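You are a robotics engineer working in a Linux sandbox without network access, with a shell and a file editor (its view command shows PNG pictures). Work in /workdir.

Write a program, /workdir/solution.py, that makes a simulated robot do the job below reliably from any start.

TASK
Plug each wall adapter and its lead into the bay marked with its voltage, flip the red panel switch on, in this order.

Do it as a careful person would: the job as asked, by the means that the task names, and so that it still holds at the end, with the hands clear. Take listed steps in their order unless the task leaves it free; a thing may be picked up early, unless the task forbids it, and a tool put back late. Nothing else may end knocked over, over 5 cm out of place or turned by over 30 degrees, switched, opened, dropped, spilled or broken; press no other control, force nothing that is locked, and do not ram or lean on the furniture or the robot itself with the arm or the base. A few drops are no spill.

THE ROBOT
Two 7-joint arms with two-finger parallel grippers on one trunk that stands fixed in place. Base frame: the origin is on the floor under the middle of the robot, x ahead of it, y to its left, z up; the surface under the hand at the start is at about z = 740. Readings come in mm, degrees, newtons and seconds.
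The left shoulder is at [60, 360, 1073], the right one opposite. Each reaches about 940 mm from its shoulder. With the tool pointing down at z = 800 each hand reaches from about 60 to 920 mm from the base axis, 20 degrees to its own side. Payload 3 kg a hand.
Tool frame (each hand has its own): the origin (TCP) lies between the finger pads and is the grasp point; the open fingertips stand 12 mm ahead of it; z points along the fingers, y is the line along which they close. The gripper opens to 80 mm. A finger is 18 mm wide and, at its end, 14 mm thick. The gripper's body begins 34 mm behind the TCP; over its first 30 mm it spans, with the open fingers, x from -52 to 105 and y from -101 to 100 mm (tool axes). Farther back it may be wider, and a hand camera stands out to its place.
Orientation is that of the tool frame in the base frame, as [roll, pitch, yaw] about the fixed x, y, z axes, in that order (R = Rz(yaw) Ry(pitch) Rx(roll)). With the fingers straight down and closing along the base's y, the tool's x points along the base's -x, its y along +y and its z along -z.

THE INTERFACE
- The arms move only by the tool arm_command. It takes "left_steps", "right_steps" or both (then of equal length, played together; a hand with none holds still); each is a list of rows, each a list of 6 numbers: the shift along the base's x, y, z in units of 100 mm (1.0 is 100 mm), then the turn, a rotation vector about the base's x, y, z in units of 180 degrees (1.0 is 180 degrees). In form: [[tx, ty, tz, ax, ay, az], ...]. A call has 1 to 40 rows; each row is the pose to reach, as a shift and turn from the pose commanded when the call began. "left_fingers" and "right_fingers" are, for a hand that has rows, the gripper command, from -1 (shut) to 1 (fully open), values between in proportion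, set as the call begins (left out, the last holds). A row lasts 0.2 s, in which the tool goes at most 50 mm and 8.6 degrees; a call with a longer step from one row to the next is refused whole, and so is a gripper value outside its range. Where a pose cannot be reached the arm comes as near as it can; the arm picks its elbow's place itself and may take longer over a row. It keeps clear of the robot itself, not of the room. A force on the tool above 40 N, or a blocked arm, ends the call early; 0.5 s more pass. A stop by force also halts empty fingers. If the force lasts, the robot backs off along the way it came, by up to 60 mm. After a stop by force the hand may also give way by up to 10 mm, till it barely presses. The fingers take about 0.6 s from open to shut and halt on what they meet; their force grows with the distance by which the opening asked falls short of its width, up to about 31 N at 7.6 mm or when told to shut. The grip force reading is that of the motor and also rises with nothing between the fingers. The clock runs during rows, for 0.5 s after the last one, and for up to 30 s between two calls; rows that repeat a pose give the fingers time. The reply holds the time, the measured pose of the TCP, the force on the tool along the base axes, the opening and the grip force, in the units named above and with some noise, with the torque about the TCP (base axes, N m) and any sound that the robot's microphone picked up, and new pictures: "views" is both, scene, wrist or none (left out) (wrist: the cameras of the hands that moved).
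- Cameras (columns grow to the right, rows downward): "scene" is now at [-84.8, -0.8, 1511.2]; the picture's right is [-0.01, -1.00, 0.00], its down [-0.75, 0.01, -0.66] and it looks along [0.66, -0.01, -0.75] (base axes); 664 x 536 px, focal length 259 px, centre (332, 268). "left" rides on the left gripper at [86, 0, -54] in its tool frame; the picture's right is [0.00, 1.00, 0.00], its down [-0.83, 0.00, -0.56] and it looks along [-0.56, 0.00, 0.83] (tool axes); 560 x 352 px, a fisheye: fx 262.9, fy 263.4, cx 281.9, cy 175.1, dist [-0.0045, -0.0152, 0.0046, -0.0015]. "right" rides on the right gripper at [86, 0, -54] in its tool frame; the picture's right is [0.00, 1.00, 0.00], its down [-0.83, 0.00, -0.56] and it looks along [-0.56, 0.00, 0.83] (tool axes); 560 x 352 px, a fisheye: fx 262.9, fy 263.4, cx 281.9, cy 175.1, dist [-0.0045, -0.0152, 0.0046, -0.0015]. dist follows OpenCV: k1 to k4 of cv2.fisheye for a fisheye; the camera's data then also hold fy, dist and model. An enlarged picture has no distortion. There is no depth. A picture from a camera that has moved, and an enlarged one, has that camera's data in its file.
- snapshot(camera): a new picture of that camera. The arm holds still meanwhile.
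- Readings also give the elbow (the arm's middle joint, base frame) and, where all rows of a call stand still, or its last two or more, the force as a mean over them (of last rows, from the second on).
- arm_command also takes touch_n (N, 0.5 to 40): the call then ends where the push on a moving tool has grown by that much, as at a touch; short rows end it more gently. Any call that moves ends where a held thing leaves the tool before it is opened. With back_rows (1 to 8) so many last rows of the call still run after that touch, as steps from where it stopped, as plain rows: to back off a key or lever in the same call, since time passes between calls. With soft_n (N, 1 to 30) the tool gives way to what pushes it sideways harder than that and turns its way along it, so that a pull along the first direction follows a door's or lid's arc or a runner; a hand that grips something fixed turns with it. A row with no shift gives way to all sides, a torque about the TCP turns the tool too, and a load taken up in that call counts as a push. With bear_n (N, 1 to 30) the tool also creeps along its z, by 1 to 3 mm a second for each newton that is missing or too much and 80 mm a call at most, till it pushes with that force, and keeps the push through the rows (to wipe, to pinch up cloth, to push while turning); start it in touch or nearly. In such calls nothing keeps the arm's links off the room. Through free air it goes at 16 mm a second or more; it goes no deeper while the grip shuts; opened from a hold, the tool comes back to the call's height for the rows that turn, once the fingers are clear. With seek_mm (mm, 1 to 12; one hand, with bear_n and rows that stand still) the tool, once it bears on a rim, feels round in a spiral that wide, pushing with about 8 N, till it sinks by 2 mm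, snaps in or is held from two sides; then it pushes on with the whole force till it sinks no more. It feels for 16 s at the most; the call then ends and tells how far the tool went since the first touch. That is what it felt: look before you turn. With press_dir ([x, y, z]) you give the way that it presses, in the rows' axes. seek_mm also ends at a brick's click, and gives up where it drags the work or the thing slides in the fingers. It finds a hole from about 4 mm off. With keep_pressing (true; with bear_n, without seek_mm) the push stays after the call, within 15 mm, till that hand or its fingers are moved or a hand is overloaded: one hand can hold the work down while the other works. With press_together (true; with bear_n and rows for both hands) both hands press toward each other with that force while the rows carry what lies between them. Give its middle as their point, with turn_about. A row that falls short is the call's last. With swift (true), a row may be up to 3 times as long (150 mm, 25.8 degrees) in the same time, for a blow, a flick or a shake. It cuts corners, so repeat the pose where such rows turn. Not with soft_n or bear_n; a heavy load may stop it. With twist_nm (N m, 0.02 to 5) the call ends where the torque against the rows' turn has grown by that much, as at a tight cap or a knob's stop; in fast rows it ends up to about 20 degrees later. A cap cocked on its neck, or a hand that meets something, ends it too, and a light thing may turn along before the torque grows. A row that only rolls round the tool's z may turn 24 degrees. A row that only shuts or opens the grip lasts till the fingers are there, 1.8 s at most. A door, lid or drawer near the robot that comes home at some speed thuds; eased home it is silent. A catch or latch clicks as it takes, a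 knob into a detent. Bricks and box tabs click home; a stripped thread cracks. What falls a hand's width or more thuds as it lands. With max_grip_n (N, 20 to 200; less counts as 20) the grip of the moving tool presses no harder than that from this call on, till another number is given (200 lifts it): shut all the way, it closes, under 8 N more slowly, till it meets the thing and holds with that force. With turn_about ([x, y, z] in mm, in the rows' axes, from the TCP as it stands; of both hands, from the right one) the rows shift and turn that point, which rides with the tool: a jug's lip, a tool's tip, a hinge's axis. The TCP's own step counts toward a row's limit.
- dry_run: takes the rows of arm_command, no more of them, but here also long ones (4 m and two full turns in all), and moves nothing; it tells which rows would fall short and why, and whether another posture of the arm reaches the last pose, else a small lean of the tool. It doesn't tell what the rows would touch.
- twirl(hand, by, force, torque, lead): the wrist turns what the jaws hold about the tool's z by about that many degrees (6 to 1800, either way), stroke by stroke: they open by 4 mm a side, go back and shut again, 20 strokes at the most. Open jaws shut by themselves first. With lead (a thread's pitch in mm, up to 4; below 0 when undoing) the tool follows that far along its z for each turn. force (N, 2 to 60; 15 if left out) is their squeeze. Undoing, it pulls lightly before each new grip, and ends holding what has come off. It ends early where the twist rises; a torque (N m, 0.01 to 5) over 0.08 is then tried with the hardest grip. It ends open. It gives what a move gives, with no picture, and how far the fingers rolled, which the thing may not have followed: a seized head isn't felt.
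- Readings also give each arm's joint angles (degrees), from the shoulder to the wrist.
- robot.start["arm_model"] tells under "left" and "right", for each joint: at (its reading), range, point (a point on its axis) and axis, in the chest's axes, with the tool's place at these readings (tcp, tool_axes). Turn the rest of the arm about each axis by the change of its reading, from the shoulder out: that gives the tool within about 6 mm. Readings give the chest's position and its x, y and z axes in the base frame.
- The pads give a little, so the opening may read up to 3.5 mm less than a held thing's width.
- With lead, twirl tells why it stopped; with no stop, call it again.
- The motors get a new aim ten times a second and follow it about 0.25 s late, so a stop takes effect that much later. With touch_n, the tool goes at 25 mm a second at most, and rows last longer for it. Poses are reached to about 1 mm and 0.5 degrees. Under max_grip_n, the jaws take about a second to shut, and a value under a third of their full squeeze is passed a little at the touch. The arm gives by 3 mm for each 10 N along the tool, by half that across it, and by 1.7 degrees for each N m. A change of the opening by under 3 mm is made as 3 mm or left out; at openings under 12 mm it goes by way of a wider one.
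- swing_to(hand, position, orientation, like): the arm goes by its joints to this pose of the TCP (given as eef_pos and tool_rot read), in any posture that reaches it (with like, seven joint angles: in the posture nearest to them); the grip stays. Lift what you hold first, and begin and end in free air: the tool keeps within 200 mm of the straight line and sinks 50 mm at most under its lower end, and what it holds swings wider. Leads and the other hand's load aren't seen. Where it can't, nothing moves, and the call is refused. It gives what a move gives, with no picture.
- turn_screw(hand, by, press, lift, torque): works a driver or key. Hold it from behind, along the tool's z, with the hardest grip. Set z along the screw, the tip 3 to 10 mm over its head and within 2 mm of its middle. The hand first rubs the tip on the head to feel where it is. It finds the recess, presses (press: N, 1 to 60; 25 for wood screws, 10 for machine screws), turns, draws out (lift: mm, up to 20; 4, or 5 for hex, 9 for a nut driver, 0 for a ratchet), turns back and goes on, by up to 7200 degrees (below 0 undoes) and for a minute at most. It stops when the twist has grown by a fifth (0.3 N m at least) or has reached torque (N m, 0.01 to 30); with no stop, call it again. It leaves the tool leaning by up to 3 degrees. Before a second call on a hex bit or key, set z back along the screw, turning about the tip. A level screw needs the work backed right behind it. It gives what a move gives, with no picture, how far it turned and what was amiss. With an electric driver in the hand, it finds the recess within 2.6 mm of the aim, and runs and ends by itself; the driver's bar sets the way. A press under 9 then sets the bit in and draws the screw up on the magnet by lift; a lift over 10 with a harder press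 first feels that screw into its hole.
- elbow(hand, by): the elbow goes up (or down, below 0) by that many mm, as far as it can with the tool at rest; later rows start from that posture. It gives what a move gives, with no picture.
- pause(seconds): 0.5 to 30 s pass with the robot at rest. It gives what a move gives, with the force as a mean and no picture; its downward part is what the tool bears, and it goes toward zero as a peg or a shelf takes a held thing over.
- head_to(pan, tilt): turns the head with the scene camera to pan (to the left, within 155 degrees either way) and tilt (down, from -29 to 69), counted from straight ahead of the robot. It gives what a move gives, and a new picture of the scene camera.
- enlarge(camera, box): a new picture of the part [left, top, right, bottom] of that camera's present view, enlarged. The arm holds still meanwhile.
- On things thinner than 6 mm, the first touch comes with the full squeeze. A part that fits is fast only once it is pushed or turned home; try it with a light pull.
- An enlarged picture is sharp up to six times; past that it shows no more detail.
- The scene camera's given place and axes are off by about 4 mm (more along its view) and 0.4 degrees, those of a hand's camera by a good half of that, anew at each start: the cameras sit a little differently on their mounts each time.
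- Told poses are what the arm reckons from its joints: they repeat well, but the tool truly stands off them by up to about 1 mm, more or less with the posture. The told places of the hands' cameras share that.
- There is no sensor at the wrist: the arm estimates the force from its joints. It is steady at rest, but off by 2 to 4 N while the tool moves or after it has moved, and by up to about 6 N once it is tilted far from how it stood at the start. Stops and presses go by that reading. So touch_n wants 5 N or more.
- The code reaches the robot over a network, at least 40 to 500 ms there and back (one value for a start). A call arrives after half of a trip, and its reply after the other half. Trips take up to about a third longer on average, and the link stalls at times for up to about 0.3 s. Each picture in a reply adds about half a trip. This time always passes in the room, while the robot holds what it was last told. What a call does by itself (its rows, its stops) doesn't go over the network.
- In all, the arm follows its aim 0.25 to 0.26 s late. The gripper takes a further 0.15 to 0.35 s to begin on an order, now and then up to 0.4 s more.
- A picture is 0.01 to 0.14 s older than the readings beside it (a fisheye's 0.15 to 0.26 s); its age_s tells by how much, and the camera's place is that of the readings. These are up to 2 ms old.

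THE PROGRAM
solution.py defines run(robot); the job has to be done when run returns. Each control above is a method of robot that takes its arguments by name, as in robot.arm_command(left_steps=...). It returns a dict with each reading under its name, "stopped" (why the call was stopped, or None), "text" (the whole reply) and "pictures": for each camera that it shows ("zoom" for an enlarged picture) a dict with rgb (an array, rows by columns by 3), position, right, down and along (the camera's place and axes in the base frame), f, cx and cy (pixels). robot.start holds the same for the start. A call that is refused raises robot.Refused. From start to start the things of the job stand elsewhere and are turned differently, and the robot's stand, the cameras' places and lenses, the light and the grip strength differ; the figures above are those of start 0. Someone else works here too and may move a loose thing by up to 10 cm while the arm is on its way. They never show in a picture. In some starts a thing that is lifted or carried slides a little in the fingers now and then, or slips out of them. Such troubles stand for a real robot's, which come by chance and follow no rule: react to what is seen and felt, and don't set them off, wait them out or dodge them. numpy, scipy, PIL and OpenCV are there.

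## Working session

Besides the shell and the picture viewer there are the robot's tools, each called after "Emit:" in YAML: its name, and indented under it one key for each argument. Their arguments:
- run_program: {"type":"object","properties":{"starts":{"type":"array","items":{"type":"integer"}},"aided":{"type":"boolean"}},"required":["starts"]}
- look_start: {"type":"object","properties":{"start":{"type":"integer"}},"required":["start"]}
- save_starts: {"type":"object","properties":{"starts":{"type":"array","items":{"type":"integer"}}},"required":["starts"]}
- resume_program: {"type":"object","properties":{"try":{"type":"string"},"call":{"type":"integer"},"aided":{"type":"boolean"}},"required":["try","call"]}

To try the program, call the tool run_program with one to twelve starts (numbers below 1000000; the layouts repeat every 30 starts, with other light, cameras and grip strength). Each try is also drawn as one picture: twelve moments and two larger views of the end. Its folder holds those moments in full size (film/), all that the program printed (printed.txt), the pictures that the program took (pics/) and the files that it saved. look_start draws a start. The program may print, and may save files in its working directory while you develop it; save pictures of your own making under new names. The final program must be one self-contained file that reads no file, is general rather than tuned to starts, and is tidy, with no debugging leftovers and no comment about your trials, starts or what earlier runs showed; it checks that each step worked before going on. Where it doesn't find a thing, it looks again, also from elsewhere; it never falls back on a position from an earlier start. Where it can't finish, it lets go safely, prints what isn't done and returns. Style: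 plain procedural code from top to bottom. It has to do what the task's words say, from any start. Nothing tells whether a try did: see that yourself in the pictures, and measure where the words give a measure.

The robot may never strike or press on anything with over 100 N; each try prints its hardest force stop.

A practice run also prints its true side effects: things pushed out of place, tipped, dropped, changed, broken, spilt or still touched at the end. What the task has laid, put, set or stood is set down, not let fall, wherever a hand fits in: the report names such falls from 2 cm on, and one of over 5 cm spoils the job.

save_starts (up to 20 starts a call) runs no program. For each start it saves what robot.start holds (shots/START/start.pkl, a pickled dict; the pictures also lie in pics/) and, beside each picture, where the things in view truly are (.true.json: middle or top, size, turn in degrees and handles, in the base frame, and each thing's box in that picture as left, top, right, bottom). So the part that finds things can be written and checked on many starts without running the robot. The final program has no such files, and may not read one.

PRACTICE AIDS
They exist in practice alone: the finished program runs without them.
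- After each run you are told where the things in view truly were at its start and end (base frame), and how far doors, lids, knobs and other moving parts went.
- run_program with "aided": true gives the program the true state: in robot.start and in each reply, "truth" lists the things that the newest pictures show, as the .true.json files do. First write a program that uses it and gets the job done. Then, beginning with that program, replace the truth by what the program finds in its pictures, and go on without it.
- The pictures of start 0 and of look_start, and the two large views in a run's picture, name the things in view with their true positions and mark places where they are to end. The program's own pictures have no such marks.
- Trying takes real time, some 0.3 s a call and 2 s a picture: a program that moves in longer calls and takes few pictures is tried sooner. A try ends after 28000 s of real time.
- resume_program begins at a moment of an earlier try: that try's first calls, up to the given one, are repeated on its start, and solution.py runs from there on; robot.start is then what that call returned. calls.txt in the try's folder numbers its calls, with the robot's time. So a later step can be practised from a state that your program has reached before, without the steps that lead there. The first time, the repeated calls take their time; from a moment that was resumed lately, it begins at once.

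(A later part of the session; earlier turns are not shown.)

Emit:
run_program:
  starts: [130,78,92,103,61,77,99,63,96,97,102,74]

```text
start 130: the program ran to its end; ended at 603 s after 338 calls; force stops 0; side effects: none; picture: runs/019_start130/film.png
truly, at the start (base frame, mm): five volt lead middle [504.0, 124.0, 743.0]; five volt wall adapter middle [614.0, 171.0, 754.0], turned -83.0 degrees; five volt barrel plug middle [639.0, 117.0, 745.0], turned -83.0 degrees; nine volt lead middle [411.0, 268.0, 743.0]; nine volt wall adapter middle [528.0, 288.0, 754.0], turned -96.0 degrees; nine volt barrel plug middle [540.0, 230.0, 745.0], turned -96.0 degrees; twelve volt lead middle [463.0, -2.0, 743.0]; twelve volt wall adapter middle [569.0, 53.0, 754.0], turned -78.0 degrees; twelve volt barrel plug middle [597.0, 2.0, 745.0], turned -78.0 degrees; fifteen volt lead middle [478.0, -251.0, 743.0]; fifteen volt wall adapter middle [592.0, -218.0, 754.0], turned -89.0 degrees; fifteen volt barrel plug middle [611.0, -274.0, 745.0], turned -89.0 degrees; nineteen volt lead middle [509.0, -193.0, 744.0]; nineteen volt wall adapter middle [579.0, -97.0, 754.0], turned -52.0 degrees; nineteen volt barrel plug middle [628.0, -131.0, 745.0], turned -52.0 degrees; red panel switch middle [674.0, -287.0, 792.0], turned to -25.0 degrees (shut -25.0, open 25.0)
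truly, at the end (base frame, mm): five volt lead middle [553.0, 255.0, 760.0]; five volt wall adapter middle [664.0, 274.0, 780.0], turned -90.0 degrees; five volt barrel plug middle [682.0, 222.0, 780.0], turned -91.0 degrees; nine volt lead middle [553.0, 146.0, 759.0]; nine volt wall adapter middle [664.0, 162.0, 780.0], turned -90.0 degrees; nine volt barrel plug middle [682.0, 110.0, 780.0], turned -91.0 degrees; twelve volt lead middle [553.0, 32.0, 759.0]; twelve volt wall adapter middle [664.0, 50.0, 780.0], turned -90.0 degrees; twelve volt barrel plug middle [682.0, -2.0, 780.0], turned -90.0 degrees; fifteen volt lead middle [560.0, -112.0, 767.0]; fifteen volt wall adapter middle [664.0, -62.0, 780.0], turned -90.0 degrees; fifteen volt barrel plug middle [682.0, -115.0, 780.0], turned -88.0 degrees; nineteen volt lead middle [584.0, -150.0, 757.0]; nineteen volt wall adapter middle [664.0, -174.0, 780.0], turned -90.0 degrees; nineteen volt barrel plug middle [682.0, -226.0, 780.0], turned -90.0 degrees; red panel switch middle [674.0, -287.0, 812.0], turned to 24.9 degrees (shut -25.0, open 25.0)
truly, parts that move: red panel switch turns from -25 (shut) to 25 (open) degrees: -25 at the start, -25 to 24.9 on the way, 24.9 at the end
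Trouble with the adapter for bay 4 from the switch: it slipped out of the fingers
Done: all is plugged in and the switch is on

start 78: the program ran to its end; ended at 555 s after 311 calls; force stops 0; side effects: none; picture: runs/019_start78/film.png
truly, at the start (base frame, mm): five volt lead middle [468.0, 137.0, 743.0]; five volt wall adapter middle [568.0, 202.0, 754.0], turned -72.0 degrees; five volt barrel plug middle [602.0, 154.0, 745.0], turned -72.0 degrees; nine volt lead middle [490.0, 317.0, 743.0]; nine volt wall adapter middle [592.0, 379.0, 754.0], turned -74.0 degrees; nine volt barrel plug middle [624.0, 330.0, 745.0], turned -74.0 degrees; twelve volt lead middle [451.0, 57.0, 743.0]; twelve volt wall adapter middle [564.0, 96.0, 754.0], turned -87.0 degrees; twelve volt barrel plug middle [585.0, 41.0, 745.0], turned -87.0 degrees; fifteen volt lead middle [491.0, -218.0, 743.0]; fifteen volt wall adapter middle [606.0, -188.0, 754.0], turned -91.0 degrees; fifteen volt barrel plug middle [624.0, -244.0, 745.0], turned -91.0 degrees; nineteen volt lead middle [451.0, -75.0, 743.0]; nineteen volt wall adapter middle [570.0, -76.0, 754.0], turned -106.0 degrees; nineteen volt barrel plug middle [571.0, -134.0, 745.0], turned -106.0 degrees; red panel switch middle [674.0, -237.0, 792.0], turned to -25.0 degrees (shut -25.0, open 25.0)
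truly, at the end (base frame, mm): five volt lead middle [553.0, 305.0, 759.0]; five volt wall adapter middle [665.0, 324.0, 780.0], turned -90.0 degrees; five volt barrel plug middle [682.0, 272.0, 780.0], turned -90.0 degrees; nine volt lead middle [554.0, 196.0, 759.0]; nine volt wall adapter middle [665.0, 212.0, 780.0], turned -90.0 degrees; nine volt barrel plug middle [682.0, 160.0, 780.0], turned -91.0 degrees; twelve volt lead middle [553.0, 82.0, 759.0]; twelve volt wall adapter middle [664.0, 100.0, 780.0], turned -90.0 degrees; twelve volt barrel plug middle [682.0, 48.0, 780.0], turned -90.0 degrees; fifteen volt lead middle [553.0, -30.0, 759.0]; fifteen volt wall adapter middle [664.0, -12.0, 780.0], turned -90.0 degrees; fifteen volt barrel plug middle [682.0, -64.0, 780.0], turned -90.0 degrees; nineteen volt lead middle [553.0, -142.0, 759.0]; nineteen volt wall adapter middle [664.0, -124.0, 780.0], turned -90.0 degrees; nineteen volt barrel plug middle [682.0, -176.0, 780.0], turned -90.0 degrees; red panel switch middle [674.0, -237.0, 812.0], turned to 24.9 degrees (shut -25.0, open 25.0)
truly, parts that move: red panel switch turns from -25 (shut) to 25 (open) degrees: -25 at the start, -25 to 24.9 on the way, 24.9 at the end
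Done: all is plugged in and the switch is on

start 92: the program ran to its end; ended at 491 s after 323 calls; force stops 0; side effects: none; picture: runs/019_start92/film.png
truly, at the start (base frame, mm): five volt lead middle [378.0, 166.0, 743.0]; five volt wall adapter middle [492.0, 199.0, 754.0], turned -89.0 degrees; five volt barrel plug middle [510.0, 143.0, 745.0], turned -89.0 degrees; nine volt lead middle [360.0, 379.0, 743.0]; nine volt wall adapter middle [479.0, 368.0, 754.0], turned -111.0 degrees; nine volt barrel plug middle [476.0, 309.0, 745.0], turned -111.0 degrees; twelve volt lead middle [398.0, 51.0, 743.0]; twelve volt wall adapter middle [510.0, 92.0, 754.0], turned -85.0 degrees; twelve volt barrel plug middle [532.0, 38.0, 745.0], turned -85.0 degrees; fifteen volt lead middle [388.0, -142.0, 744.0]; fifteen volt wall adapter middle [507.0, -142.0, 754.0], turned -106.0 degrees; fifteen volt barrel plug middle [509.0, -201.0, 745.0], turned -106.0 degrees; nineteen volt lead middle [412.0, -72.0, 743.0]; nineteen volt wall adapter middle [523.0, -27.0, 754.0], turned -84.0 degrees; nineteen volt barrel plug middle [546.0, -81.0, 745.0], turned -84.0 degrees; red panel switch middle [574.0, -237.0, 792.0], turned to -25.0 degrees (shut -25.0, open 25.0)
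truly, at the end (base frame, mm): five volt lead middle [453.0, 305.0, 759.0]; five volt wall adapter middle [564.0, 324.0, 779.0], turned -90.0 degrees; five volt barrel plug middle [582.0, 272.0, 780.0], turned -90.0 degrees; nine volt lead middle [453.0, 195.0, 759.0]; nine volt wall adapter middle [565.0, 212.0, 780.0], turned -90.0 degrees; nine volt barrel plug middle [582.0, 160.0, 780.0], turned -91.0 degrees; twelve volt lead middle [453.0, 81.0, 759.0]; twelve volt wall adapter middle [564.0, 100.0, 780.0], turned -90.0 degrees; twelve volt barrel plug middle [582.0, 48.0, 780.0], turned -91.0 degrees; fifteen volt lead middle [453.0, -30.0, 759.0]; fifteen volt wall adapter middle [564.0, -12.0, 780.0], turned -90.0 degrees; fifteen volt barrel plug middle [582.0, -64.0, 780.0], turned -90.0 degrees; nineteen volt lead middle [453.0, -141.0, 759.0]; nineteen volt wall adapter middle [564.0, -124.0, 780.0], turned -90.0 degrees; nineteen volt barrel plug middle [582.0, -176.0, 780.0], turned -90.0 degrees; red panel switch middle [574.0, -237.0, 812.0], turned to 24.9 degrees (shut -25.0, open 25.0)
truly, parts that move: red panel switch turns from -25 (shut) to 25 (open) degrees: -25 at the start, -25 to 24.9 on the way, 24.9 at the end
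Done: all is plugged in and the switch is on

start 103: the program ran to its end; ended at 578 s after 310 calls; force stops 0; side effects: none; picture: runs/019_start103/film.png
truly, at the start (base frame, mm): five volt lead middle [447.0, 55.0, 743.0]; five volt wall adapter middle [554.0, 108.0, 754.0], turned -79.0 degrees; five volt barrel plug middle [582.0, 57.0, 745.0], turned -79.0 degrees; nine volt lead middle [448.0, 237.0, 743.0]; nine volt wall adapter middle [566.0, 251.0, 754.0], turned -99.0 degrees; nine volt barrel plug middle [575.0, 193.0, 745.0], turned -99.0 degrees; twelve volt lead middle [431.0, -49.0, 743.0]; twelve volt wall adapter middle [540.0, -1.0, 754.0], turned -82.0 degrees; twelve volt barrel plug middle [565.0, -54.0, 745.0], turned -82.0 degrees; fifteen volt lead middle [448.0, -237.0, 743.0]; fifteen volt wall adapter middle [566.0, -217.0, 754.0], turned -96.0 degrees; fifteen volt barrel plug middle [577.0, -275.0, 745.0], turned -96.0 degrees; nineteen volt lead middle [425.0, -152.0, 743.0]; nineteen volt wall adapter middle [536.0, -108.0, 754.0], turned -84.0 degrees; nineteen volt barrel plug middle [560.0, -162.0, 745.0], turned -84.0 degrees; red panel switch middle [674.0, -337.0, 792.0], turned to -25.0 degrees (shut -25.0, open 25.0)
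truly, at the end (base frame, mm): five volt lead middle [553.0, 206.0, 759.0]; five volt wall adapter middle [664.0, 224.0, 780.0], turned -90.0 degrees; five volt barrel plug middle [682.0, 172.0, 780.0], turned -90.0 degrees; nine volt lead middle [553.0, 94.0, 759.0]; nine volt wall adapter middle [664.0, 112.0, 780.0], turned -90.0 degrees; nine volt barrel plug middle [682.0, 60.0, 780.0], turned -90.0 degrees; twelve volt lead middle [553.0, -18.0, 759.0]; twelve volt wall adapter middle [664.0, 0.0, 780.0], turned -90.0 degrees; twelve volt barrel plug middle [682.0, -52.0, 780.0], turned -90.0 degrees; fifteen volt lead middle [553.0, -130.0, 759.0]; fifteen volt wall adapter middle [664.0, -112.0, 780.0], turned -90.0 degrees; fifteen volt barrel plug middle [682.0, -164.0, 780.0], turned -90.0 degrees; nineteen volt lead middle [553.0, -242.0, 759.0]; nineteen volt wall adapter middle [664.0, -224.0, 780.0], turned -90.0 degrees; nineteen volt barrel plug middle [682.0, -276.0, 780.0], turned -90.0 degrees; red panel switch middle [674.0, -337.0, 812.0], turned to 24.9 degrees (shut -25.0, open 25.0)
truly, parts that move: red panel switch turns from -25 (shut) to 25 (open) degrees: -25 at the start, -25 to 24.9 on the way, 24.9 at the end
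Done: all is plugged in and the switch is on

start 61: the program ran to its end; ended at 499 s after 324 calls; force stops 0; side effects: none; picture: runs/019_start61/film.png
truly, at the start (base frame, mm): five volt lead middle [419.0, 170.0, 743.0]; five volt wall adapter middle [534.0, 200.0, 754.0], turned -91.0 degrees; five volt barrel plug middle [551.0, 144.0, 745.0], turned -91.0 degrees; nine volt lead middle [478.0, 277.0, 743.0]; nine volt wall adapter middle [563.0, 360.0, 754.0], turned -61.0 degrees; nine volt barrel plug middle [605.0, 320.0, 745.0], turned -61.0 degrees; twelve volt lead middle [501.0, 58.0, 743.0]; twelve volt wall adapter middle [614.0, 95.0, 754.0], turned -87.0 degrees; twelve volt barrel plug middle [635.0, 40.0, 745.0], turned -87.0 degrees; fifteen volt lead middle [489.0, -163.0, 744.0]; fifteen volt wall adapter middle [613.0, -178.0, 754.0], turned -113.0 degrees; fifteen volt barrel plug middle [597.0, -234.0, 745.0], turned -107.0 degrees; nineteen volt lead middle [475.0, -117.0, 744.0]; nineteen volt wall adapter middle [579.0, -58.0, 754.0], turned -76.0 degrees; nineteen volt barrel plug middle [609.0, -108.0, 745.0], turned -76.0 degrees; red panel switch middle [674.0, -237.0, 792.0], turned to -25.0 degrees (shut -25.0, open 25.0)
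truly, at the end (base frame, mm): five volt lead middle [553.0, 306.0, 759.0]; five volt wall adapter middle [665.0, 324.0, 780.0], turned -90.0 degrees; five volt barrel plug middle [682.0, 272.0, 780.0], turned -90.0 degrees; nine volt lead middle [553.0, 195.0, 759.0]; nine volt wall adapter middle [665.0, 212.0, 780.0], turned -90.0 degrees; nine volt barrel plug middle [682.0, 160.0, 780.0], turned -90.0 degrees; twelve volt lead middle [553.0, 83.0, 758.0]; twelve volt wall adapter middle [665.0, 100.0, 780.0], turned -90.0 degrees; twelve volt barrel plug middle [682.0, 48.0, 779.0], turned -90.0 degrees; fifteen volt lead middle [557.0, -54.0, 774.0]; fifteen volt wall adapter middle [664.0, -12.0, 780.0], turned -90.0 degrees; fifteen volt barrel plug middle [682.0, -64.0, 780.0], turned -89.0 degrees; nineteen volt lead middle [570.0, -110.0, 760.0]; nineteen volt wall adapter middle [664.0, -124.0, 780.0], turned -90.0 degrees; nineteen volt barrel plug middle [682.0, -177.0, 780.0], turned -89.0 degrees; red panel switch middle [674.0, -237.0, 812.0], turned to 24.9 degrees (shut -25.0, open 25.0)
truly, parts that move: red panel switch turns from -25 (shut) to 25 (open) degrees: -25 at the start, -25 to 24.9 on the way, 24.9 at the end
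Done: all is plugged in and the switch is on

start 77: the program ran to its end; ended at 686 s after 361 calls; force stops 0; side effects: none; picture: runs/019_start77/film.png
truly, at the start (base frame, mm): five volt lead middle [452.0, 133.0, 743.0]; five volt wall adapter middle [569.0, 154.0, 754.0], turned -95.0 degrees; five volt barrel plug middle [581.0, 96.0, 745.0], turned -95.0 degrees; nine volt lead middle [366.0, 227.0, 742.0]; nine volt wall adapter middle [478.0, 268.0, 754.0], turned -85.0 degrees; nine volt barrel plug middle [500.0, 214.0, 745.0], turned -85.0 degrees; twelve volt lead middle [447.0, 6.0, 743.0]; twelve volt wall adapter middle [559.0, 46.0, 754.0], turned -86.0 degrees; twelve volt barrel plug middle [581.0, -8.0, 745.0], turned -86.0 degrees; fifteen volt lead middle [447.0, -171.0, 744.0]; fifteen volt wall adapter middle [563.0, -204.0, 754.0], turned -124.0 degrees; fifteen volt barrel plug middle [544.0, -261.0, 745.0], turned -113.0 degrees; nineteen volt lead middle [466.0, -144.0, 744.0]; nineteen volt wall adapter middle [562.0, -75.0, 754.0], turned -70.0 degrees; nineteen volt barrel plug middle [599.0, -121.0, 745.0], turned -70.0 degrees; red panel switch middle [674.0, -287.0, 792.0], turned to -25.0 degrees (shut -25.0, open 25.0)
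truly, at the end (base frame, mm): five volt lead middle [553.0, 255.0, 759.0]; five volt wall adapter middle [665.0, 274.0, 780.0], turned -90.0 degrees; five volt barrel plug middle [682.0, 222.0, 780.0], turned -90.0 degrees; nine volt lead middle [553.0, 145.0, 759.0]; nine volt wall adapter middle [664.0, 161.0, 780.0], turned -89.0 degrees; nine volt barrel plug middle [682.0, 110.0, 780.0], turned -90.0 degrees; twelve volt lead middle [553.0, 32.0, 759.0]; twelve volt wall adapter middle [664.0, 50.0, 780.0], turned -90.0 degrees; twelve volt barrel plug middle [682.0, -2.0, 780.0], turned -90.0 degrees; fifteen volt lead middle [588.0, -66.0, 764.0]; fifteen volt wall adapter middle [664.0, -62.0, 779.0], turned -90.0 degrees; fifteen volt barrel plug middle [682.0, -114.0, 780.0], turned 84.0 degrees; nineteen volt lead middle [614.0, -138.0, 770.0]; nineteen volt wall adapter middle [664.0, -174.0, 780.0], turned -90.0 degrees; nineteen volt barrel plug middle [682.0, -226.0, 780.0], turned -90.0 degrees; red panel switch middle [674.0, -287.0, 812.0], turned to 24.9 degrees (shut -25.0, open 25.0)
truly, parts that move: red panel switch turns from -25 (shut) to 25 (open) degrees: -25 at the start, -25 to 24.9 on the way, 24.9 at the end
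Trouble with the adapter for bay 2 from the switch: it doesn't show between the fingers
Trouble with the adapter for bay 2 from the switch: it didn't snap home
Trouble with the plug for bay 2 from the switch: there is no room for the hand
Done: all is plugged in and the switch is on

start 99: the program ran to its end; ended at 444 s after 297 calls; force stops 0; side effects: none; picture: runs/019_start99/film.png
truly, at the start (base frame, mm): five volt lead middle [481.0, 158.0, 743.0]; five volt wall adapter middle [579.0, 202.0, 754.0], turned -66.0 degrees; five volt barrel plug middle [618.0, 158.0, 745.0], turned -66.0 degrees; nine volt lead middle [482.0, 376.0, 743.0]; nine volt wall adapter middle [601.0, 378.0, 754.0], turned -105.0 degrees; nine volt barrel plug middle [603.0, 319.0, 745.0], turned -105.0 degrees; twelve volt lead middle [409.0, 79.0, 743.0]; twelve volt wall adapter middle [526.0, 101.0, 754.0], turned -95.0 degrees; twelve volt barrel plug middle [539.0, 43.0, 745.0], turned -95.0 degrees; fifteen volt lead middle [466.0, -229.0, 743.0]; fifteen volt wall adapter middle [539.0, -136.0, 754.0], turned -54.0 degrees; fifteen volt barrel plug middle [587.0, -170.0, 745.0], turned -54.0 degrees; nineteen volt lead middle [480.0, -30.0, 743.0]; nineteen volt wall adapter middle [596.0, -6.0, 754.0], turned -93.0 degrees; nineteen volt barrel plug middle [610.0, -63.0, 745.0], turned -93.0 degrees; red panel switch middle [674.0, -237.0, 792.0], turned to -25.0 degrees (shut -25.0, open 25.0)
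truly, at the end (base frame, mm): five volt lead middle [552.0, 303.0, 762.0]; five volt wall adapter middle [664.0, 323.0, 780.0], turned -88.0 degrees; five volt barrel plug middle [682.0, 272.0, 780.0], turned -90.0 degrees; nine volt lead middle [553.0, 194.0, 759.0]; nine volt wall adapter middle [664.0, 212.0, 780.0], turned -90.0 degrees; nine volt barrel plug middle [682.0, 160.0, 780.0], turned -90.0 degrees; twelve volt lead middle [553.0, 81.0, 759.0]; twelve volt wall adapter middle [664.0, 99.0, 780.0], turned -89.0 degrees; twelve volt barrel plug middle [682.0, 48.0, 780.0], turned -90.0 degrees; fifteen volt lead middle [553.0, -29.0, 759.0]; fifteen volt wall adapter middle [664.0, -12.0, 780.0], turned -90.0 degrees; fifteen volt barrel plug middle [682.0, -64.0, 780.0], turned -90.0 degrees; nineteen volt lead middle [553.0, -141.0, 759.0]; nineteen volt wall adapter middle [664.0, -124.0, 780.0], turned -90.0 degrees; nineteen volt barrel plug middle [682.0, -176.0, 780.0], turned -90.0 degrees; red panel switch middle [674.0, -237.0, 812.0], turned to 24.9 degrees (shut -25.0, open 25.0)
truly, parts that move: red panel switch turns from -25 (shut) to 25 (open) degrees: -25 at the start, -25 to 24.9 on the way, 24.9 at the end
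Done: all is plugged in and the switch is on

start 63: the program ran to its end; ended at 462 s after 309 calls; force stops 0; side effects: none; picture: runs/019_start63/film.png
truly, at the start (base frame, mm): five volt lead middle [425.0, 300.0, 743.0]; five volt wall adapter middle [544.0, 311.0, 754.0], turned -100.0 degrees; five volt barrel plug middle [551.0, 253.0, 745.0], turned -100.0 degrees; nine volt lead middle [443.0, 391.0, 743.0]; nine volt wall adapter middle [541.0, 457.0, 754.0], turned -71.0 degrees; nine volt barrel plug middle [576.0, 410.0, 745.0], turned -71.0 degrees; twelve volt lead middle [438.0, 174.0, 743.0]; twelve volt wall adapter middle [554.0, 196.0, 754.0], turned -95.0 degrees; twelve volt barrel plug middle [568.0, 139.0, 745.0], turned -95.0 degrees; fifteen volt lead middle [435.0, -148.0, 743.0]; fifteen volt wall adapter middle [540.0, -91.0, 754.0], turned -77.0 degrees; fifteen volt barrel plug middle [569.0, -142.0, 745.0], turned -77.0 degrees; nineteen volt lead middle [451.0, -4.0, 743.0]; nineteen volt wall adapter middle [544.0, 70.0, 754.0], turned -67.0 degrees; nineteen volt barrel plug middle [582.0, 26.0, 745.0], turned -67.0 degrees; red panel switch middle [624.0, -137.0, 792.0], turned to -25.0 degrees (shut -25.0, open 25.0)
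truly, at the end (base frame, mm): five volt lead middle [503.0, 406.0, 759.0]; five volt wall adapter middle [614.0, 424.0, 780.0], turned -90.0 degrees; five volt barrel plug middle [632.0, 372.0, 780.0], turned -90.0 degrees; nine volt lead middle [503.0, 295.0, 759.0]; nine volt wall adapter middle [614.0, 312.0, 780.0], turned -90.0 degrees; nine volt barrel plug middle [632.0, 260.0, 780.0], turned -90.0 degrees; twelve volt lead middle [503.0, 183.0, 759.0]; twelve volt wall adapter middle [614.0, 200.0, 780.0], turned -90.0 degrees; twelve volt barrel plug middle [632.0, 148.0, 780.0], turned -91.0 degrees; fifteen volt lead middle [503.0, 70.0, 759.0]; fifteen volt wall adapter middle [615.0, 88.0, 780.0], turned -90.0 degrees; fifteen volt barrel plug middle [632.0, 36.0, 780.0], turned -91.0 degrees; nineteen volt lead middle [503.0, -45.0, 758.0]; nineteen volt wall adapter middle [614.0, -24.0, 780.0], turned -90.0 degrees; nineteen volt barrel plug middle [632.0, -76.0, 780.0], turned -89.0 degrees; red panel switch middle [624.0, -137.0, 812.0], turned to 24.9 degrees (shut -25.0, open 25.0)
truly, parts that move: red panel switch turns from -25 (shut) to 25 (open) degrees: -25 at the start, -25 to 24.9 on the way, 24.9 at the end
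Done: all is plugged in and the switch is on

start 96: the program ran to its end; ended at 524 s after 337 calls; force stops 0; side effects: none; picture: runs/019_start96/film.png
truly, at the start (base frame, mm): five volt lead middle [378.0, 118.0, 743.0]; five volt wall adapter middle [492.0, 153.0, 754.0], turned -88.0 degrees; five volt barrel plug middle [511.0, 98.0, 745.0], turned -88.0 degrees; nine volt lead middle [414.0, 330.0, 743.0]; nine volt wall adapter middle [527.0, 294.0, 754.0], turned -123.0 degrees; nine volt barrel plug middle [512.0, 237.0, 745.0], turned -123.0 degrees; twelve volt lead middle [459.0, 26.0, 743.0]; twelve volt wall adapter middle [575.0, 51.0, 754.0], turned -94.0 degrees; twelve volt barrel plug middle [589.0, -6.0, 745.0], turned -94.0 degrees; fifteen volt lead middle [435.0, -252.0, 743.0]; fifteen volt wall adapter middle [553.0, -261.0, 754.0], turned -110.0 degrees; fifteen volt barrel plug middle [551.0, -319.0, 745.0], turned -110.0 degrees; nineteen volt lead middle [379.0, -154.0, 743.0]; nineteen volt wall adapter middle [485.0, -100.0, 754.0], turned -79.0 degrees; nineteen volt barrel plug middle [513.0, -151.0, 745.0], turned -79.0 degrees; red panel switch middle [624.0, -287.0, 792.0], turned to -25.0 degrees (shut -25.0, open 25.0)
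truly, at the end (base frame, mm): five volt lead middle [503.0, 256.0, 759.0]; five volt wall adapter middle [615.0, 274.0, 780.0], turned -90.0 degrees; five volt barrel plug middle [632.0, 222.0, 780.0], turned -90.0 degrees; nine volt lead middle [503.0, 145.0, 758.0]; nine volt wall adapter middle [614.0, 162.0, 780.0], turned -90.0 degrees; nine volt barrel plug middle [632.0, 110.0, 780.0], turned -91.0 degrees; twelve volt lead middle [503.0, 32.0, 759.0]; twelve volt wall adapter middle [614.0, 50.0, 780.0], turned -90.0 degrees; twelve volt barrel plug middle [632.0, -2.0, 780.0], turned -90.0 degrees; fifteen volt lead middle [503.0, -79.0, 759.0]; fifteen volt wall adapter middle [614.0, -62.0, 780.0], turned -90.0 degrees; fifteen volt barrel plug middle [632.0, -114.0, 780.0], turned -90.0 degrees; nineteen volt lead middle [503.0, -192.0, 759.0]; nineteen volt wall adapter middle [614.0, -174.0, 780.0], turned -90.0 degrees; nineteen volt barrel plug middle [632.0, -226.0, 780.0], turned -90.0 degrees; red panel switch middle [624.0, -287.0, 812.0], turned to 24.9 degrees (shut -25.0, open 25.0)
truly, parts that move: red panel switch turns from -25 (shut) to 25 (open) degrees: -25 at the start, -25 to 24.9 on the way, 24.9 at the end
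Trouble with the adapter for bay 3 from the switch: it slipped out of the fingers
Trouble with the adapter for bay 3 from the switch: it slipped out of the fingers
Done: all is plugged in and the switch is on

start 97: the program ran to its end; ended at 454 s after 309 calls; force stops 0; side effects: none; picture: runs/019_start97/film.png
truly, at the start (base frame, mm): five volt lead middle [498.0, 200.0, 743.0]; five volt wall adapter middle [615.0, 221.0, 754.0], turned -95.0 degrees; five volt barrel plug middle [628.0, 164.0, 745.0], turned -95.0 degrees; nine volt lead middle [504.0, 301.0, 743.0]; nine volt wall adapter middle [619.0, 331.0, 754.0], turned -91.0 degrees; nine volt barrel plug middle [635.0, 275.0, 745.0], turned -91.0 degrees; twelve volt lead middle [445.0, 62.0, 743.0]; twelve volt wall adapter middle [559.0, 98.0, 754.0], turned -88.0 degrees; twelve volt barrel plug middle [578.0, 42.0, 745.0], turned -88.0 degrees; fifteen volt lead middle [489.0, -137.0, 743.0]; fifteen volt wall adapter middle [606.0, -161.0, 754.0], turned -117.0 degrees; fifteen volt barrel plug middle [596.0, -219.0, 745.0], turned -117.0 degrees; nineteen volt lead middle [452.0, -45.0, 743.0]; nineteen volt wall adapter middle [564.0, -5.0, 754.0], turned -86.0 degrees; nineteen volt barrel plug middle [585.0, -60.0, 745.0], turned -86.0 degrees; red panel switch middle [674.0, -237.0, 792.0], turned to -25.0 degrees (shut -25.0, open 25.0)
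truly, at the end (base frame, mm): five volt lead middle [554.0, 307.0, 759.0]; five volt wall adapter middle [664.0, 324.0, 780.0], turned -90.0 degrees; five volt barrel plug middle [682.0, 272.0, 780.0], turned -90.0 degrees; nine volt lead middle [554.0, 196.0, 758.0]; nine volt wall adapter middle [664.0, 212.0, 780.0], turned -90.0 degrees; nine volt barrel plug middle [682.0, 160.0, 780.0], turned -90.0 degrees; twelve volt lead middle [553.0, 82.0, 760.0]; twelve volt wall adapter middle [664.0, 100.0, 780.0], turned -90.0 degrees; twelve volt barrel plug middle [682.0, 48.0, 780.0], turned -90.0 degrees; fifteen volt lead middle [553.0, -28.0, 759.0]; fifteen volt wall adapter middle [664.0, -12.0, 780.0], turned -90.0 degrees; fifteen volt barrel plug middle [682.0, -64.0, 780.0], turned -90.0 degrees; nineteen volt lead middle [553.0, -142.0, 759.0]; nineteen volt wall adapter middle [664.0, -124.0, 780.0], turned -90.0 degrees; nineteen volt barrel plug middle [682.0, -176.0, 780.0], turned -89.0 degrees; red panel switch middle [674.0, -237.0, 812.0], turned to 24.9 degrees (shut -25.0, open 25.0)
truly, parts that move: red panel switch turns from -25 (shut) to 25 (open) degrees: -25 at the start, -25 to 24.9 on the way, 24.9 at the end
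Done: all is plugged in and the switch is on

start 102: the program ran to its end; ended at 571 s after 323 calls; force stops 0; side effects: none; picture: runs/019_start102/film.png
truly, at the start (base frame, mm): five volt lead middle [463.0, 181.0, 743.0]; five volt wall adapter middle [579.0, 207.0, 754.0], turned -93.0 degrees; five volt barrel plug middle [593.0, 150.0, 745.0], turned -93.0 degrees; nine volt lead middle [346.0, 252.0, 739.0]; nine volt wall adapter middle [452.0, 304.0, 754.0], turned -79.0 degrees; nine volt barrel plug middle [480.0, 253.0, 745.0], turned -79.0 degrees; twelve volt lead middle [486.0, 78.0, 743.0]; twelve volt wall adapter middle [603.0, 102.0, 754.0], turned -94.0 degrees; twelve volt barrel plug middle [617.0, 45.0, 745.0], turned -94.0 degrees; fifteen volt lead middle [423.0, -129.0, 743.0]; fifteen volt wall adapter middle [541.0, -121.0, 754.0], turned -102.0 degrees; fifteen volt barrel plug middle [547.0, -180.0, 745.0], turned -102.0 degrees; nineteen volt lead middle [479.0, -30.0, 743.0]; nineteen volt wall adapter middle [595.0, -7.0, 754.0], turned -94.0 degrees; nineteen volt barrel plug middle [609.0, -64.0, 745.0], turned -94.0 degrees; red panel switch middle [674.0, -237.0, 792.0], turned to -25.0 degrees (shut -25.0, open 25.0)
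truly, at the end (base frame, mm): five volt lead middle [553.0, 307.0, 759.0]; five volt wall adapter middle [664.0, 324.0, 780.0], turned -90.0 degrees; five volt barrel plug middle [682.0, 272.0, 780.0], turned -90.0 degrees; nine volt lead middle [553.0, 195.0, 759.0]; nine volt wall adapter middle [664.0, 212.0, 780.0], turned -90.0 degrees; nine volt barrel plug middle [682.0, 160.0, 780.0], turned -90.0 degrees; twelve volt lead middle [553.0, 82.0, 759.0]; twelve volt wall adapter middle [664.0, 100.0, 780.0], turned -90.0 degrees; twelve volt barrel plug middle [682.0, 48.0, 780.0], turned -91.0 degrees; fifteen volt lead middle [553.0, -29.0, 759.0]; fifteen volt wall adapter middle [664.0, -12.0, 780.0], turned -90.0 degrees; fifteen volt barrel plug middle [682.0, -64.0, 780.0], turned -90.0 degrees; nineteen volt lead middle [553.0, -141.0, 759.0]; nineteen volt wall adapter middle [664.0, -124.0, 780.0], turned -90.0 degrees; nineteen volt barrel plug middle [682.0, -176.0, 780.0], turned -90.0 degrees; red panel switch middle [674.0, -237.0, 812.0], turned to 24.9 degrees (shut -25.0, open 25.0)
truly, parts that move: red panel switch turns from -25 (shut) to 25 (open) degrees: -25 at the start, -25 to 24.9 on the way, 24.9 at the end
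Done: all is plugged in and the switch is on

start 74: the program ran to its end; ended at 515 s after 295 calls; force stops 0; side effects: none; picture: runs/019_start74/film.png
truly, at the start (base frame, mm): five volt lead middle [532.0, 120.0, 743.0]; five volt wall adapter middle [642.0, 164.0, 754.0], turned -84.0 degrees; five volt barrel plug middle [666.0, 110.0, 745.0], turned -84.0 degrees; nine volt lead middle [551.0, 234.0, 743.0]; nine volt wall adapter middle [637.0, 316.0, 754.0], turned -62.0 degrees; nine volt barrel plug middle [679.0, 274.0, 745.0], turned -62.0 degrees; twelve volt lead middle [495.0, 20.0, 743.0]; twelve volt wall adapter middle [612.0, 43.0, 754.0], turned -94.0 degrees; twelve volt barrel plug middle [625.0, -14.0, 745.0], turned -94.0 degrees; fifteen volt lead middle [531.0, -219.0, 743.0]; fifteen volt wall adapter middle [647.0, -195.0, 754.0], turned -94.0 degrees; fifteen volt barrel plug middle [661.0, -253.0, 745.0], turned -94.0 degrees; nineteen volt lead middle [533.0, -123.0, 743.0]; nineteen volt wall adapter middle [644.0, -82.0, 754.0], turned -85.0 degrees; nineteen volt barrel plug middle [667.0, -136.0, 745.0], turned -85.0 degrees; red panel switch middle [724.0, -287.0, 792.0], turned to -25.0 degrees (shut -25.0, open 25.0)
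truly, at the end (base frame, mm): five volt lead middle [603.0, 255.0, 759.0]; five volt wall adapter middle [715.0, 274.0, 780.0], turned -90.0 degrees; five volt barrel plug middle [732.0, 222.0, 780.0], turned -90.0 degrees; nine volt lead middle [603.0, 146.0, 759.0]; nine volt wall adapter middle [714.0, 162.0, 780.0], turned -90.0 degrees; nine volt barrel plug middle [732.0, 110.0, 780.0], turned -90.0 degrees; twelve volt lead middle [603.0, 32.0, 759.0]; twelve volt wall adapter middle [714.0, 50.0, 780.0], turned -90.0 degrees; twelve volt barrel plug middle [732.0, -2.0, 780.0], turned -90.0 degrees; fifteen volt lead middle [603.0, -79.0, 759.0]; fifteen volt wall adapter middle [714.0, -62.0, 780.0], turned -90.0 degrees; fifteen volt barrel plug middle [732.0, -114.0, 780.0], turned -91.0 degrees; nineteen volt lead middle [603.0, -192.0, 759.0]; nineteen volt wall adapter middle [714.0, -174.0, 780.0], turned -90.0 degrees; nineteen volt barrel plug middle [732.0, -226.0, 780.0], turned -90.0 degrees; red panel switch middle [724.0, -287.0, 812.0], turned to 24.9 degrees (shut -25.0, open 25.0)
truly, parts that move: red panel switch turns from -25 (shut) to 25 (open) degrees: -25 at the start, -25 to 24.9 on the way, 24.9 at the end
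Done: all is plugged in and the switch is on
```

```bash
cd /workdir && grep -n -E "^(JOB|SURVEY|!!|TAKEN|HOLD|SPOT)" runs/019_start77/log.txt | cut -c1-260 | head -80
```

```text
34:SURVEY A19(-131.4 212.3 20) A15(-131.1 82.8 -34) A12(-134.7 333.5 4) A9(-216.4 555.4 5) A5(-125.0 441.0 -5) P19(-94.6 166.0 19) P15(-149.6 25.8 -22) P12(-112.8 278.9 4) P9(-192.6 501.6 5) P5(-112.4 383.6 -6) 
35:JOB ('P15', ('take', False)) for 19
46:TAKEN P15 (-149.7 26.0 745.6 y-23.0 l-0.0 r0.0) grip (-6.9 -0.3 10.8 y-0.2 l24.7 r0.5) was (-149.5 25.6 745.6 y-22.9 l-0.0 r0.0) 
47:SPOT (-150.0 -50.0 745.6 y0.0 l-0.0 r0.0)
58:SURVEY A19(-131.4 212.3 20) A15(-131.1 82.8 -34) A12(-134.6 333.5 4) A9(-216.2 555.4 5) A5(-124.9 441.0 -5) P19(-94.9 166.3 19) P15(-151.8 -50.9 -38) P12(-112.8 278.9 4) P9(-192.5 501.7 5) P5(-112.3 383.6 -5) 
59:JOB ('A15', ('take', False)) for 19
70:TAKEN A15 (-131.0 83.3 754.0 y-33.6 l-0.0 r0.0) grip (-10.4 -0.4 4.5 y0.1 l30.0 r-0.1) was (-131.2 83.4 754.0 y-33.8 l-0.0 r0.0) 
71:SPOT (-190.0 4.0 754.0 y0.0 l-0.0 r0.0)
84:SURVEY A19(-131.4 212.3 20) A15(-188.6 3.3 0) A12(-134.5 333.4 4) A9(-216.2 555.3 5) A5(-124.9 441.0 -5) P19(-94.6 166.1 20) P15(-152.0 -52.0 -40) P12(-112.8 278.8 4) P9(-192.4 501.6 5) P5(-112.3 383.5 -5) 
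85:JOB ('P19', ('take', False)) for 19
96:TAKEN P19 (-95.3 166.2 745.6 y22.2 l-0.0 r0.0) grip (-5.1 -0.2 10.4 y0.1 l24.8 r-0.1) was (-94.4 166.1 745.6 y21.9 l-0.0 r0.0) 
97:SPOT (-130.0 61.0 745.6 y0.0 l-0.0 r0.0)
108:SURVEY A19(-131.4 212.3 20) A15(-188.6 3.3 0) A12(-134.7 333.4 4) A9(-216.4 555.3 5) A5(-125.0 441.0 -5) P19(-127.3 61.5 -3) P15(-152.3 -52.1 -41) P12(-112.9 278.8 4) P9(-192.5 501.6 4) P5(-112.4 383.6 -6) 
109:JOB ('A19', ('take', True)) for 19
120:TAKEN A19 (-131.1 211.9 754.0 y20.3 l-0.0 r0.0) grip (-10.9 -0.3 4.3 y0.5 l29.6 r-0.0) was (-131.7 212.4 754.0 y20.6 l-0.0 r0.0) 
124:HOLD A19 (-75.0 112.4 790.1 y0.2 l-0.4 r0.1) grip (-10.9 -0.3 4.3 y0.5 l29.6 r-0.0) 
139:SURVEY A19*(-30.5 0.0 -0) A15(-188.6 3.3 0) A12(-134.7 333.5 4) A9(-216.3 555.4 5) A5(-125.0 441.0 -5) P19(-127.3 58.9 -3) P15(-152.2 -52.0 -41) P12(-112.9 278.9 4) P9(-192.5 501.7 4) P5(-112.4 383.6 -5) 
140:JOB ('P19', ('take', True)) for 19
151:TAKEN P19 (-128.9 59.1 745.6 y-2.7 l-0.0 r0.0) grip (-6.0 -0.4 10.4 y0.0 l24.8 r-0.0) was (-128.8 59.1 745.6 y-2.9 l-0.0 r0.0) 
155:HOLD P19 (-72.6 60.0 782.5 y-0.3 l0.0 r-0.1) grip (-6.1 -0.1 10.4 y0.0 l25.0 r-0.0) 
170:SURVEY A19*(-30.5 0.0 -0) A15(-188.6 3.2 0) A12(-134.6 333.4 4) A9(-216.3 555.3 5) A5(-125.0 441.0 -5) P19*(-10.6 0.0 -0) P15(-152.2 -52.0 -40) P12(-112.9 278.9 5) P9(-192.5 501.6 5) P5(-112.4 383.6 -5) 
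171:JOB ('A15', ('take', True)) for 15
182:TAKEN A15 (-194.1 4.8 754.0 y-1.8 l-0.0 r0.0) grip (-6.8 -0.8 4.7 y1.2 l29.9 r0.3) was (-191.2 4.5 754.0 y-0.5 l-0.0 r0.0) 
186:!! Trouble with the adapter for bay 2 from the switch: it doesn't show between the fingers
189:SPOT (-150.0 10.0 754.0 y0.0 l-0.0 r0.0)
198:SURVEY A19*(-30.5 0.0 -0) A15(-151.8 46.7 22) A12(-134.7 333.5 4) A9(-216.3 555.4 5) A5(-125.0 441.0 -5) P19*(-11.0 0.0 -0) P15(-160.9 -45.2 -78) P12(-112.9 278.9 4) P9(-192.6 501.7 4) P5(-112.4 383.6 -5) 
199:JOB ('A15', ('take', True)) for 15
213:TAKEN A15 (-158.8 47.5 754.0 y18.5 l-0.0 r0.0) grip (-14.7 0.2 4.6 y-1.8 l30.3 r0.1) was (-162.9 46.4 754.0 y16.6 l-0.0 r0.0) 
217:HOLD A15 (-75.4 224.7 790.8 y0.2 l0.4 r-0.1) grip (-14.8 0.2 4.5 y-1.8 l30.2 r0.1) 
230:!! Trouble with the adapter for bay 2 from the switch: it didn't snap home
233:SPOT (-150.0 46.0 754.0 y0.0 l-0.0 r0.0)
244:SURVEY A19*(-30.5 0.0 -0) A15(-148.9 46.5 -5) A12(-134.6 333.5 4) A9(-216.2 555.4 5) A5(-124.9 441.0 -5) P19*(-11.5 0.0 -0) P15(-153.0 -37.4 -86) P12(-112.0 278.9 5) P9(-192.5 501.6 5) P5(-112.3 383.6 -5) 
245:JOB ('A15', ('take', True)) for 15
256:TAKEN A15 (-154.2 48.4 754.0 y-8.0 l-0.0 r0.0) grip (-14.3 -0.5 6.0 y1.5 l29.9 r0.2) was (-150.2 47.7 754.0 y-6.1 l-0.0 r0.0) 
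260:HOLD A15 (-75.8 224.4 791.6 y-0.3 l-0.1 r0.2) grip (-14.3 -0.5 6.0 y1.5 l29.9 r0.2) 
277:SURVEY A19*(-30.5 0.0 -0) A15*(-30.5 0.0 -0) A12(-134.6 333.4 4) A9(-216.3 555.3 5) A5(-125.0 440.9 -5) P19*(-10.5 0.0 -0) P15(-138.4 -36.7 -85) P12(-111.3 279.0 5) P9(-192.6 501.6 4) P5(-112.4 383.5 -5) 
278:JOB ('P15', ('take', True)) for 15
283:!! Trouble with the plug for bay 2 from the switch: there is no room for the hand
290:SURVEY A19*(-30.5 0.0 -0) A15*(-30.5 0.0 -0) A12(-134.6 333.5 4) A9(-216.3 555.3 5) A5(-125.0 441.0 -5) P19*(-10.5 0.0 -0) P15(-138.4 -36.8 -87) P12(-112.8 278.9 5) P9(-192.5 501.7 4) P5(-112.4 383.6 -6) 
291:JOB ('P15', ('pull', False)) for 15
312:SURVEY A19*(-30.5 0.0 -0) A15*(-30.5 0.0 -0) A12(-134.7 333.4 4) A9(-216.4 555.3 5) A5(-125.0 441.0 -5) P19*(-11.0 0.0 -0) P15(-160.8 0.3 -60) P12(-112.9 278.8 4) P9(-192.6 501.6 5) P5(-112.4 383.5 -5) 
313:JOB ('P15', ('take', True)) for 15
324:TAKEN P15 (-160.9 1.4 745.6 y-63.2 l-0.0 r0.0) grip (-5.7 -0.1 10.9 y-0.0 l24.8 r0.1) was (-160.9 0.5 745.6 y-62.9 l-0.0 r0.0) 
328:HOLD P15 (-73.3 173.2 782.4 y-0.3 l-0.3 r0.1) grip (-5.7 -0.1 10.8 y-0.0 l25.0 r0.1) 
343:SURVEY A19*(-30.5 0.0 -0) A15*(-30.5 0.0 -0) A12(-134.6 333.5 4) A9(-216.3 555.4 5) A5(-124.9 441.0 -5) P19*(-10.0 0.0 -0) P15*(-9.0 0.0 -0) P12(-112.7 278.5 4) P9(-192.5 501.7 4) P5(-112.3 383.6 -5) 
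344:JOB ('A9', ('take', False)) for 5
355:TAKEN A9 (-216.1 555.9 754.0 y4.8 l-0.0 r0.0) grip (-11.5 -0.5 4.7 y-0.1 l30.0 r-0.3) was (-216.3 555.5 754.0 y4.9 l-0.0 r0.0) 
356:SPOT (-150.0 664.0 754.0 y0.0 l-0.0 r0.0)
367:SURVEY A19*(-30.5 0.0 -0) A15*(-30.5 0.0 -0) A12(-134.7 333.4 4) A9(-151.6 663.7 0) A5(-125.0 441.0 -5) P19*(-9.6 0.0 -0) P15*(-9.0 0.0 -0) P12(-112.8 278.6 4) P9(-192.5 499.7 -18) P5(-112.4 383.5 -5) 
368:JOB ('P9', ('take', False)) for 5
379:TAKEN P9 (-192.0 500.2 745.6 y-16.8 l-0.0 r0.0) grip (-6.1 -0.5 9.9 y-0.0 l25.1 r0.0) was (-192.0 499.8 745.6 y-16.6 l-0.0 r0.0) 
380:SPOT (-170.0 610.0 745.6 y0.0 l-0.0 r0.0)
391:SURVEY A19*(-30.5 0.0 -0) A15*(-30.5 0.0 -0) A12(-134.7 333.4 4) A9(-151.6 663.6 0) A5(-125.0 441.0 -5) P19*(-10.5 0.0 -0) P15*(-9.0 0.0 -0) P12(-112.8 278.6 4) P9(-167.1 609.1 4) P5(-112.4 383.5 -5) 
392:JOB ('A5', ('take', True)) for 5
403:TAKEN A5 (-124.8 441.3 754.0 y-5.1 l-0.0 r0.0) grip (-11.2 -0.5 3.7 y0.2 l30.2 r-0.0) was (-125.0 441.2 754.0 y-5.0 l-0.0 r0.0) 
407:HOLD A5 (-75.7 560.6 790.4 y-0.2 l0.3 r-0.1) grip (-11.2 -0.5 3.7 y0.2 l30.1 r-0.0) 
422:SURVEY A19*(-30.5 0.0 -0) A15*(-30.5 0.0 -0) A12(-134.5 333.4 4) A9(-151.5 663.6 -0) A5*(-29.0 0.0 -0) P19*(-9.6 0.0 -0) P15*(-9.0 0.0 -0) P12(-112.8 278.6 4) P9(-167.0 609.1 5) P5(-112.2 382.5 -15) 
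423:JOB ('P5', ('take', True)) for 5
434:TAKEN P5 (-112.2 382.7 745.6 y-15.9 l-0.0 r0.0) grip (-6.5 -0.5 10.6 y0.2 l25.1 r-0.4) was (-112.1 382.6 745.6 y-15.8 l-0.0 r0.0) 
438:HOLD P5 (-73.7 508.3 783.0 y0.0 l-0.9 r-0.3) grip (-6.6 -0.5 10.4 y0.2 l26.0 r-0.4) 
453:SURVEY A19*(-30.5 0.0 -0) A15*(-30.5 0.0 -0) A12(-134.6 333.4 4) A9(-151.4 663.7 -0) A5*(-29.0 0.0 -0) P19*(-9.6 0.0 -0) P15*(-9.0 0.0 -0) P12(-112.5 278.5 4) P9(-166.9 609.3 4) P5*(-10.5 0.0 -0) 
454:JOB ('P9', ('take', False)) for 9
465:TAKEN P9 (-168.3 610.0 745.6 y4.8 l-0.0 r0.0) grip (-5.8 -0.4 9.5 y0.0 l24.8 r-0.0) was (-168.2 609.2 745.6 y5.0 l-0.0 r0.0) 
466:SPOT (-130.0 397.0 745.6 y0.0 l-0.0 r0.0)
477:SURVEY A19*(-30.5 0.0 -0) A15*(-30.5 0.0 -0) A12(-134.6 333.4 4) A9(-151.6 663.5 0) A5*(-30.5 0.0 -0) P19*(-10.1 0.0 -0) P15*(-9.5 0.0 -0) P12(-112.8 278.6 5) P9(-128.9 394.8 -27) P5*(-10.5 0.0 -0) 
478:JOB ('A9', ('take', True)) for 9
489:TAKEN A9 (-151.3 663.6 754.0 y0.5 l-0.0 r0.0) grip (-11.3 -0.5 4.6 y0.1 l30.0 r-0.2) was (-151.2 663.7 754.0 y0.3 l-0.0 r0.0) 
493:HOLD A9 (-76.0 448.2 790.9 y0.1 l-0.2 r-0.1) grip (-11.3 -0.5 4.6 y0.1 l30.1 r-0.2) 
508:SURVEY A19*(-30.5 0.0 -0) A15*(-30.5 0.0 -0) A12(-134.6 333.4 4) A9*(-30.5 0.0 -0) A5*(-30.5 0.0 -0) P19*(-10.5 0.0 -0) P15*(-9.5 0.0 -0) P12(-112.9 278.5 4) P9(-128.5 393.9 -21) P5*(-8.5 0.0 -0) 
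509:JOB ('P9', ('take', True)) for 9
520:TAKEN P9 (-129.8 395.5 745.6 y-22.9 l-0.0 r0.0) grip (-6.6 -0.5 9.7 y-0.0 l24.9 r0.1) was (-130.0 394.6 745.6 y-22.8 l-0.0 r0.0) 
524:HOLD P9 (-73.7 397.5 782.4 y-0.4 l-0.1 r-0.1) grip (-6.6 -0.5 9.7 y-0.0 l25.0 r0.1) 
539:SURVEY A19*(-30.5 0.0 -0) A15*(-30.5 0.0 -0) A12(-134.6 333.5 4) A9*(-30.5 0.0 -0) A5*(-30.5 0.0 -0) P19*(-10.5 0.0 -0) P15*(-9.5 0.0 -0) P12(-112.5 278.6 4) P9*(-11.0 0.0 -0) P5*(-8.5 0.0 -0) 
540:JOB ('A12', ('take', True)) for 12
551:TAKEN A12 (-134.8 334.5 754.0 y4.3 l-0.0 r0.0) grip (-10.6 -0.5 4.4 y0.1 l29.6 r0.1) was (-134.7 333.8 754.0 y4.5 l-0.0 r0.0) 
555:HOLD A12 (-75.5 337.4 791.1 y0.1 l-0.2 r0.4) grip (-10.6 -0.5 4.4 y0.1 l29.8 r0.1) 
570:SURVEY A19*(-30.5 0.0 -0) A15*(-30.5 0.0 -0) A12*(-30.0 0.0 -0) A9*(-30.5 0.0 -0) A5*(-29.0 0.0 -0) P19*(-11.0 0.0 -0) P15*(-9.0 0.0 -0) P12(-112.1 276.7 8) P9*(-9.9 0.0 -0) P5*(-10.1 0.0 -0) 
571:JOB ('P12', ('take', True)) for 12
584:TAKEN P12 (-112.1 276.3 745.6 y9.2 l-0.0 r0.0) grip (-6.3 -0.4 12.1 y0.2 l25.2 r-0.4) was (-112.1 277.3 745.6 y9.0 l-0.0 r0.0) 
588:HOLD P12 (-73.2 284.1 782.2 y0.3 l2.3 r0.2) grip (-6.0 -0.0 12.8 y0.2 l23.0 r-0.4) 
```

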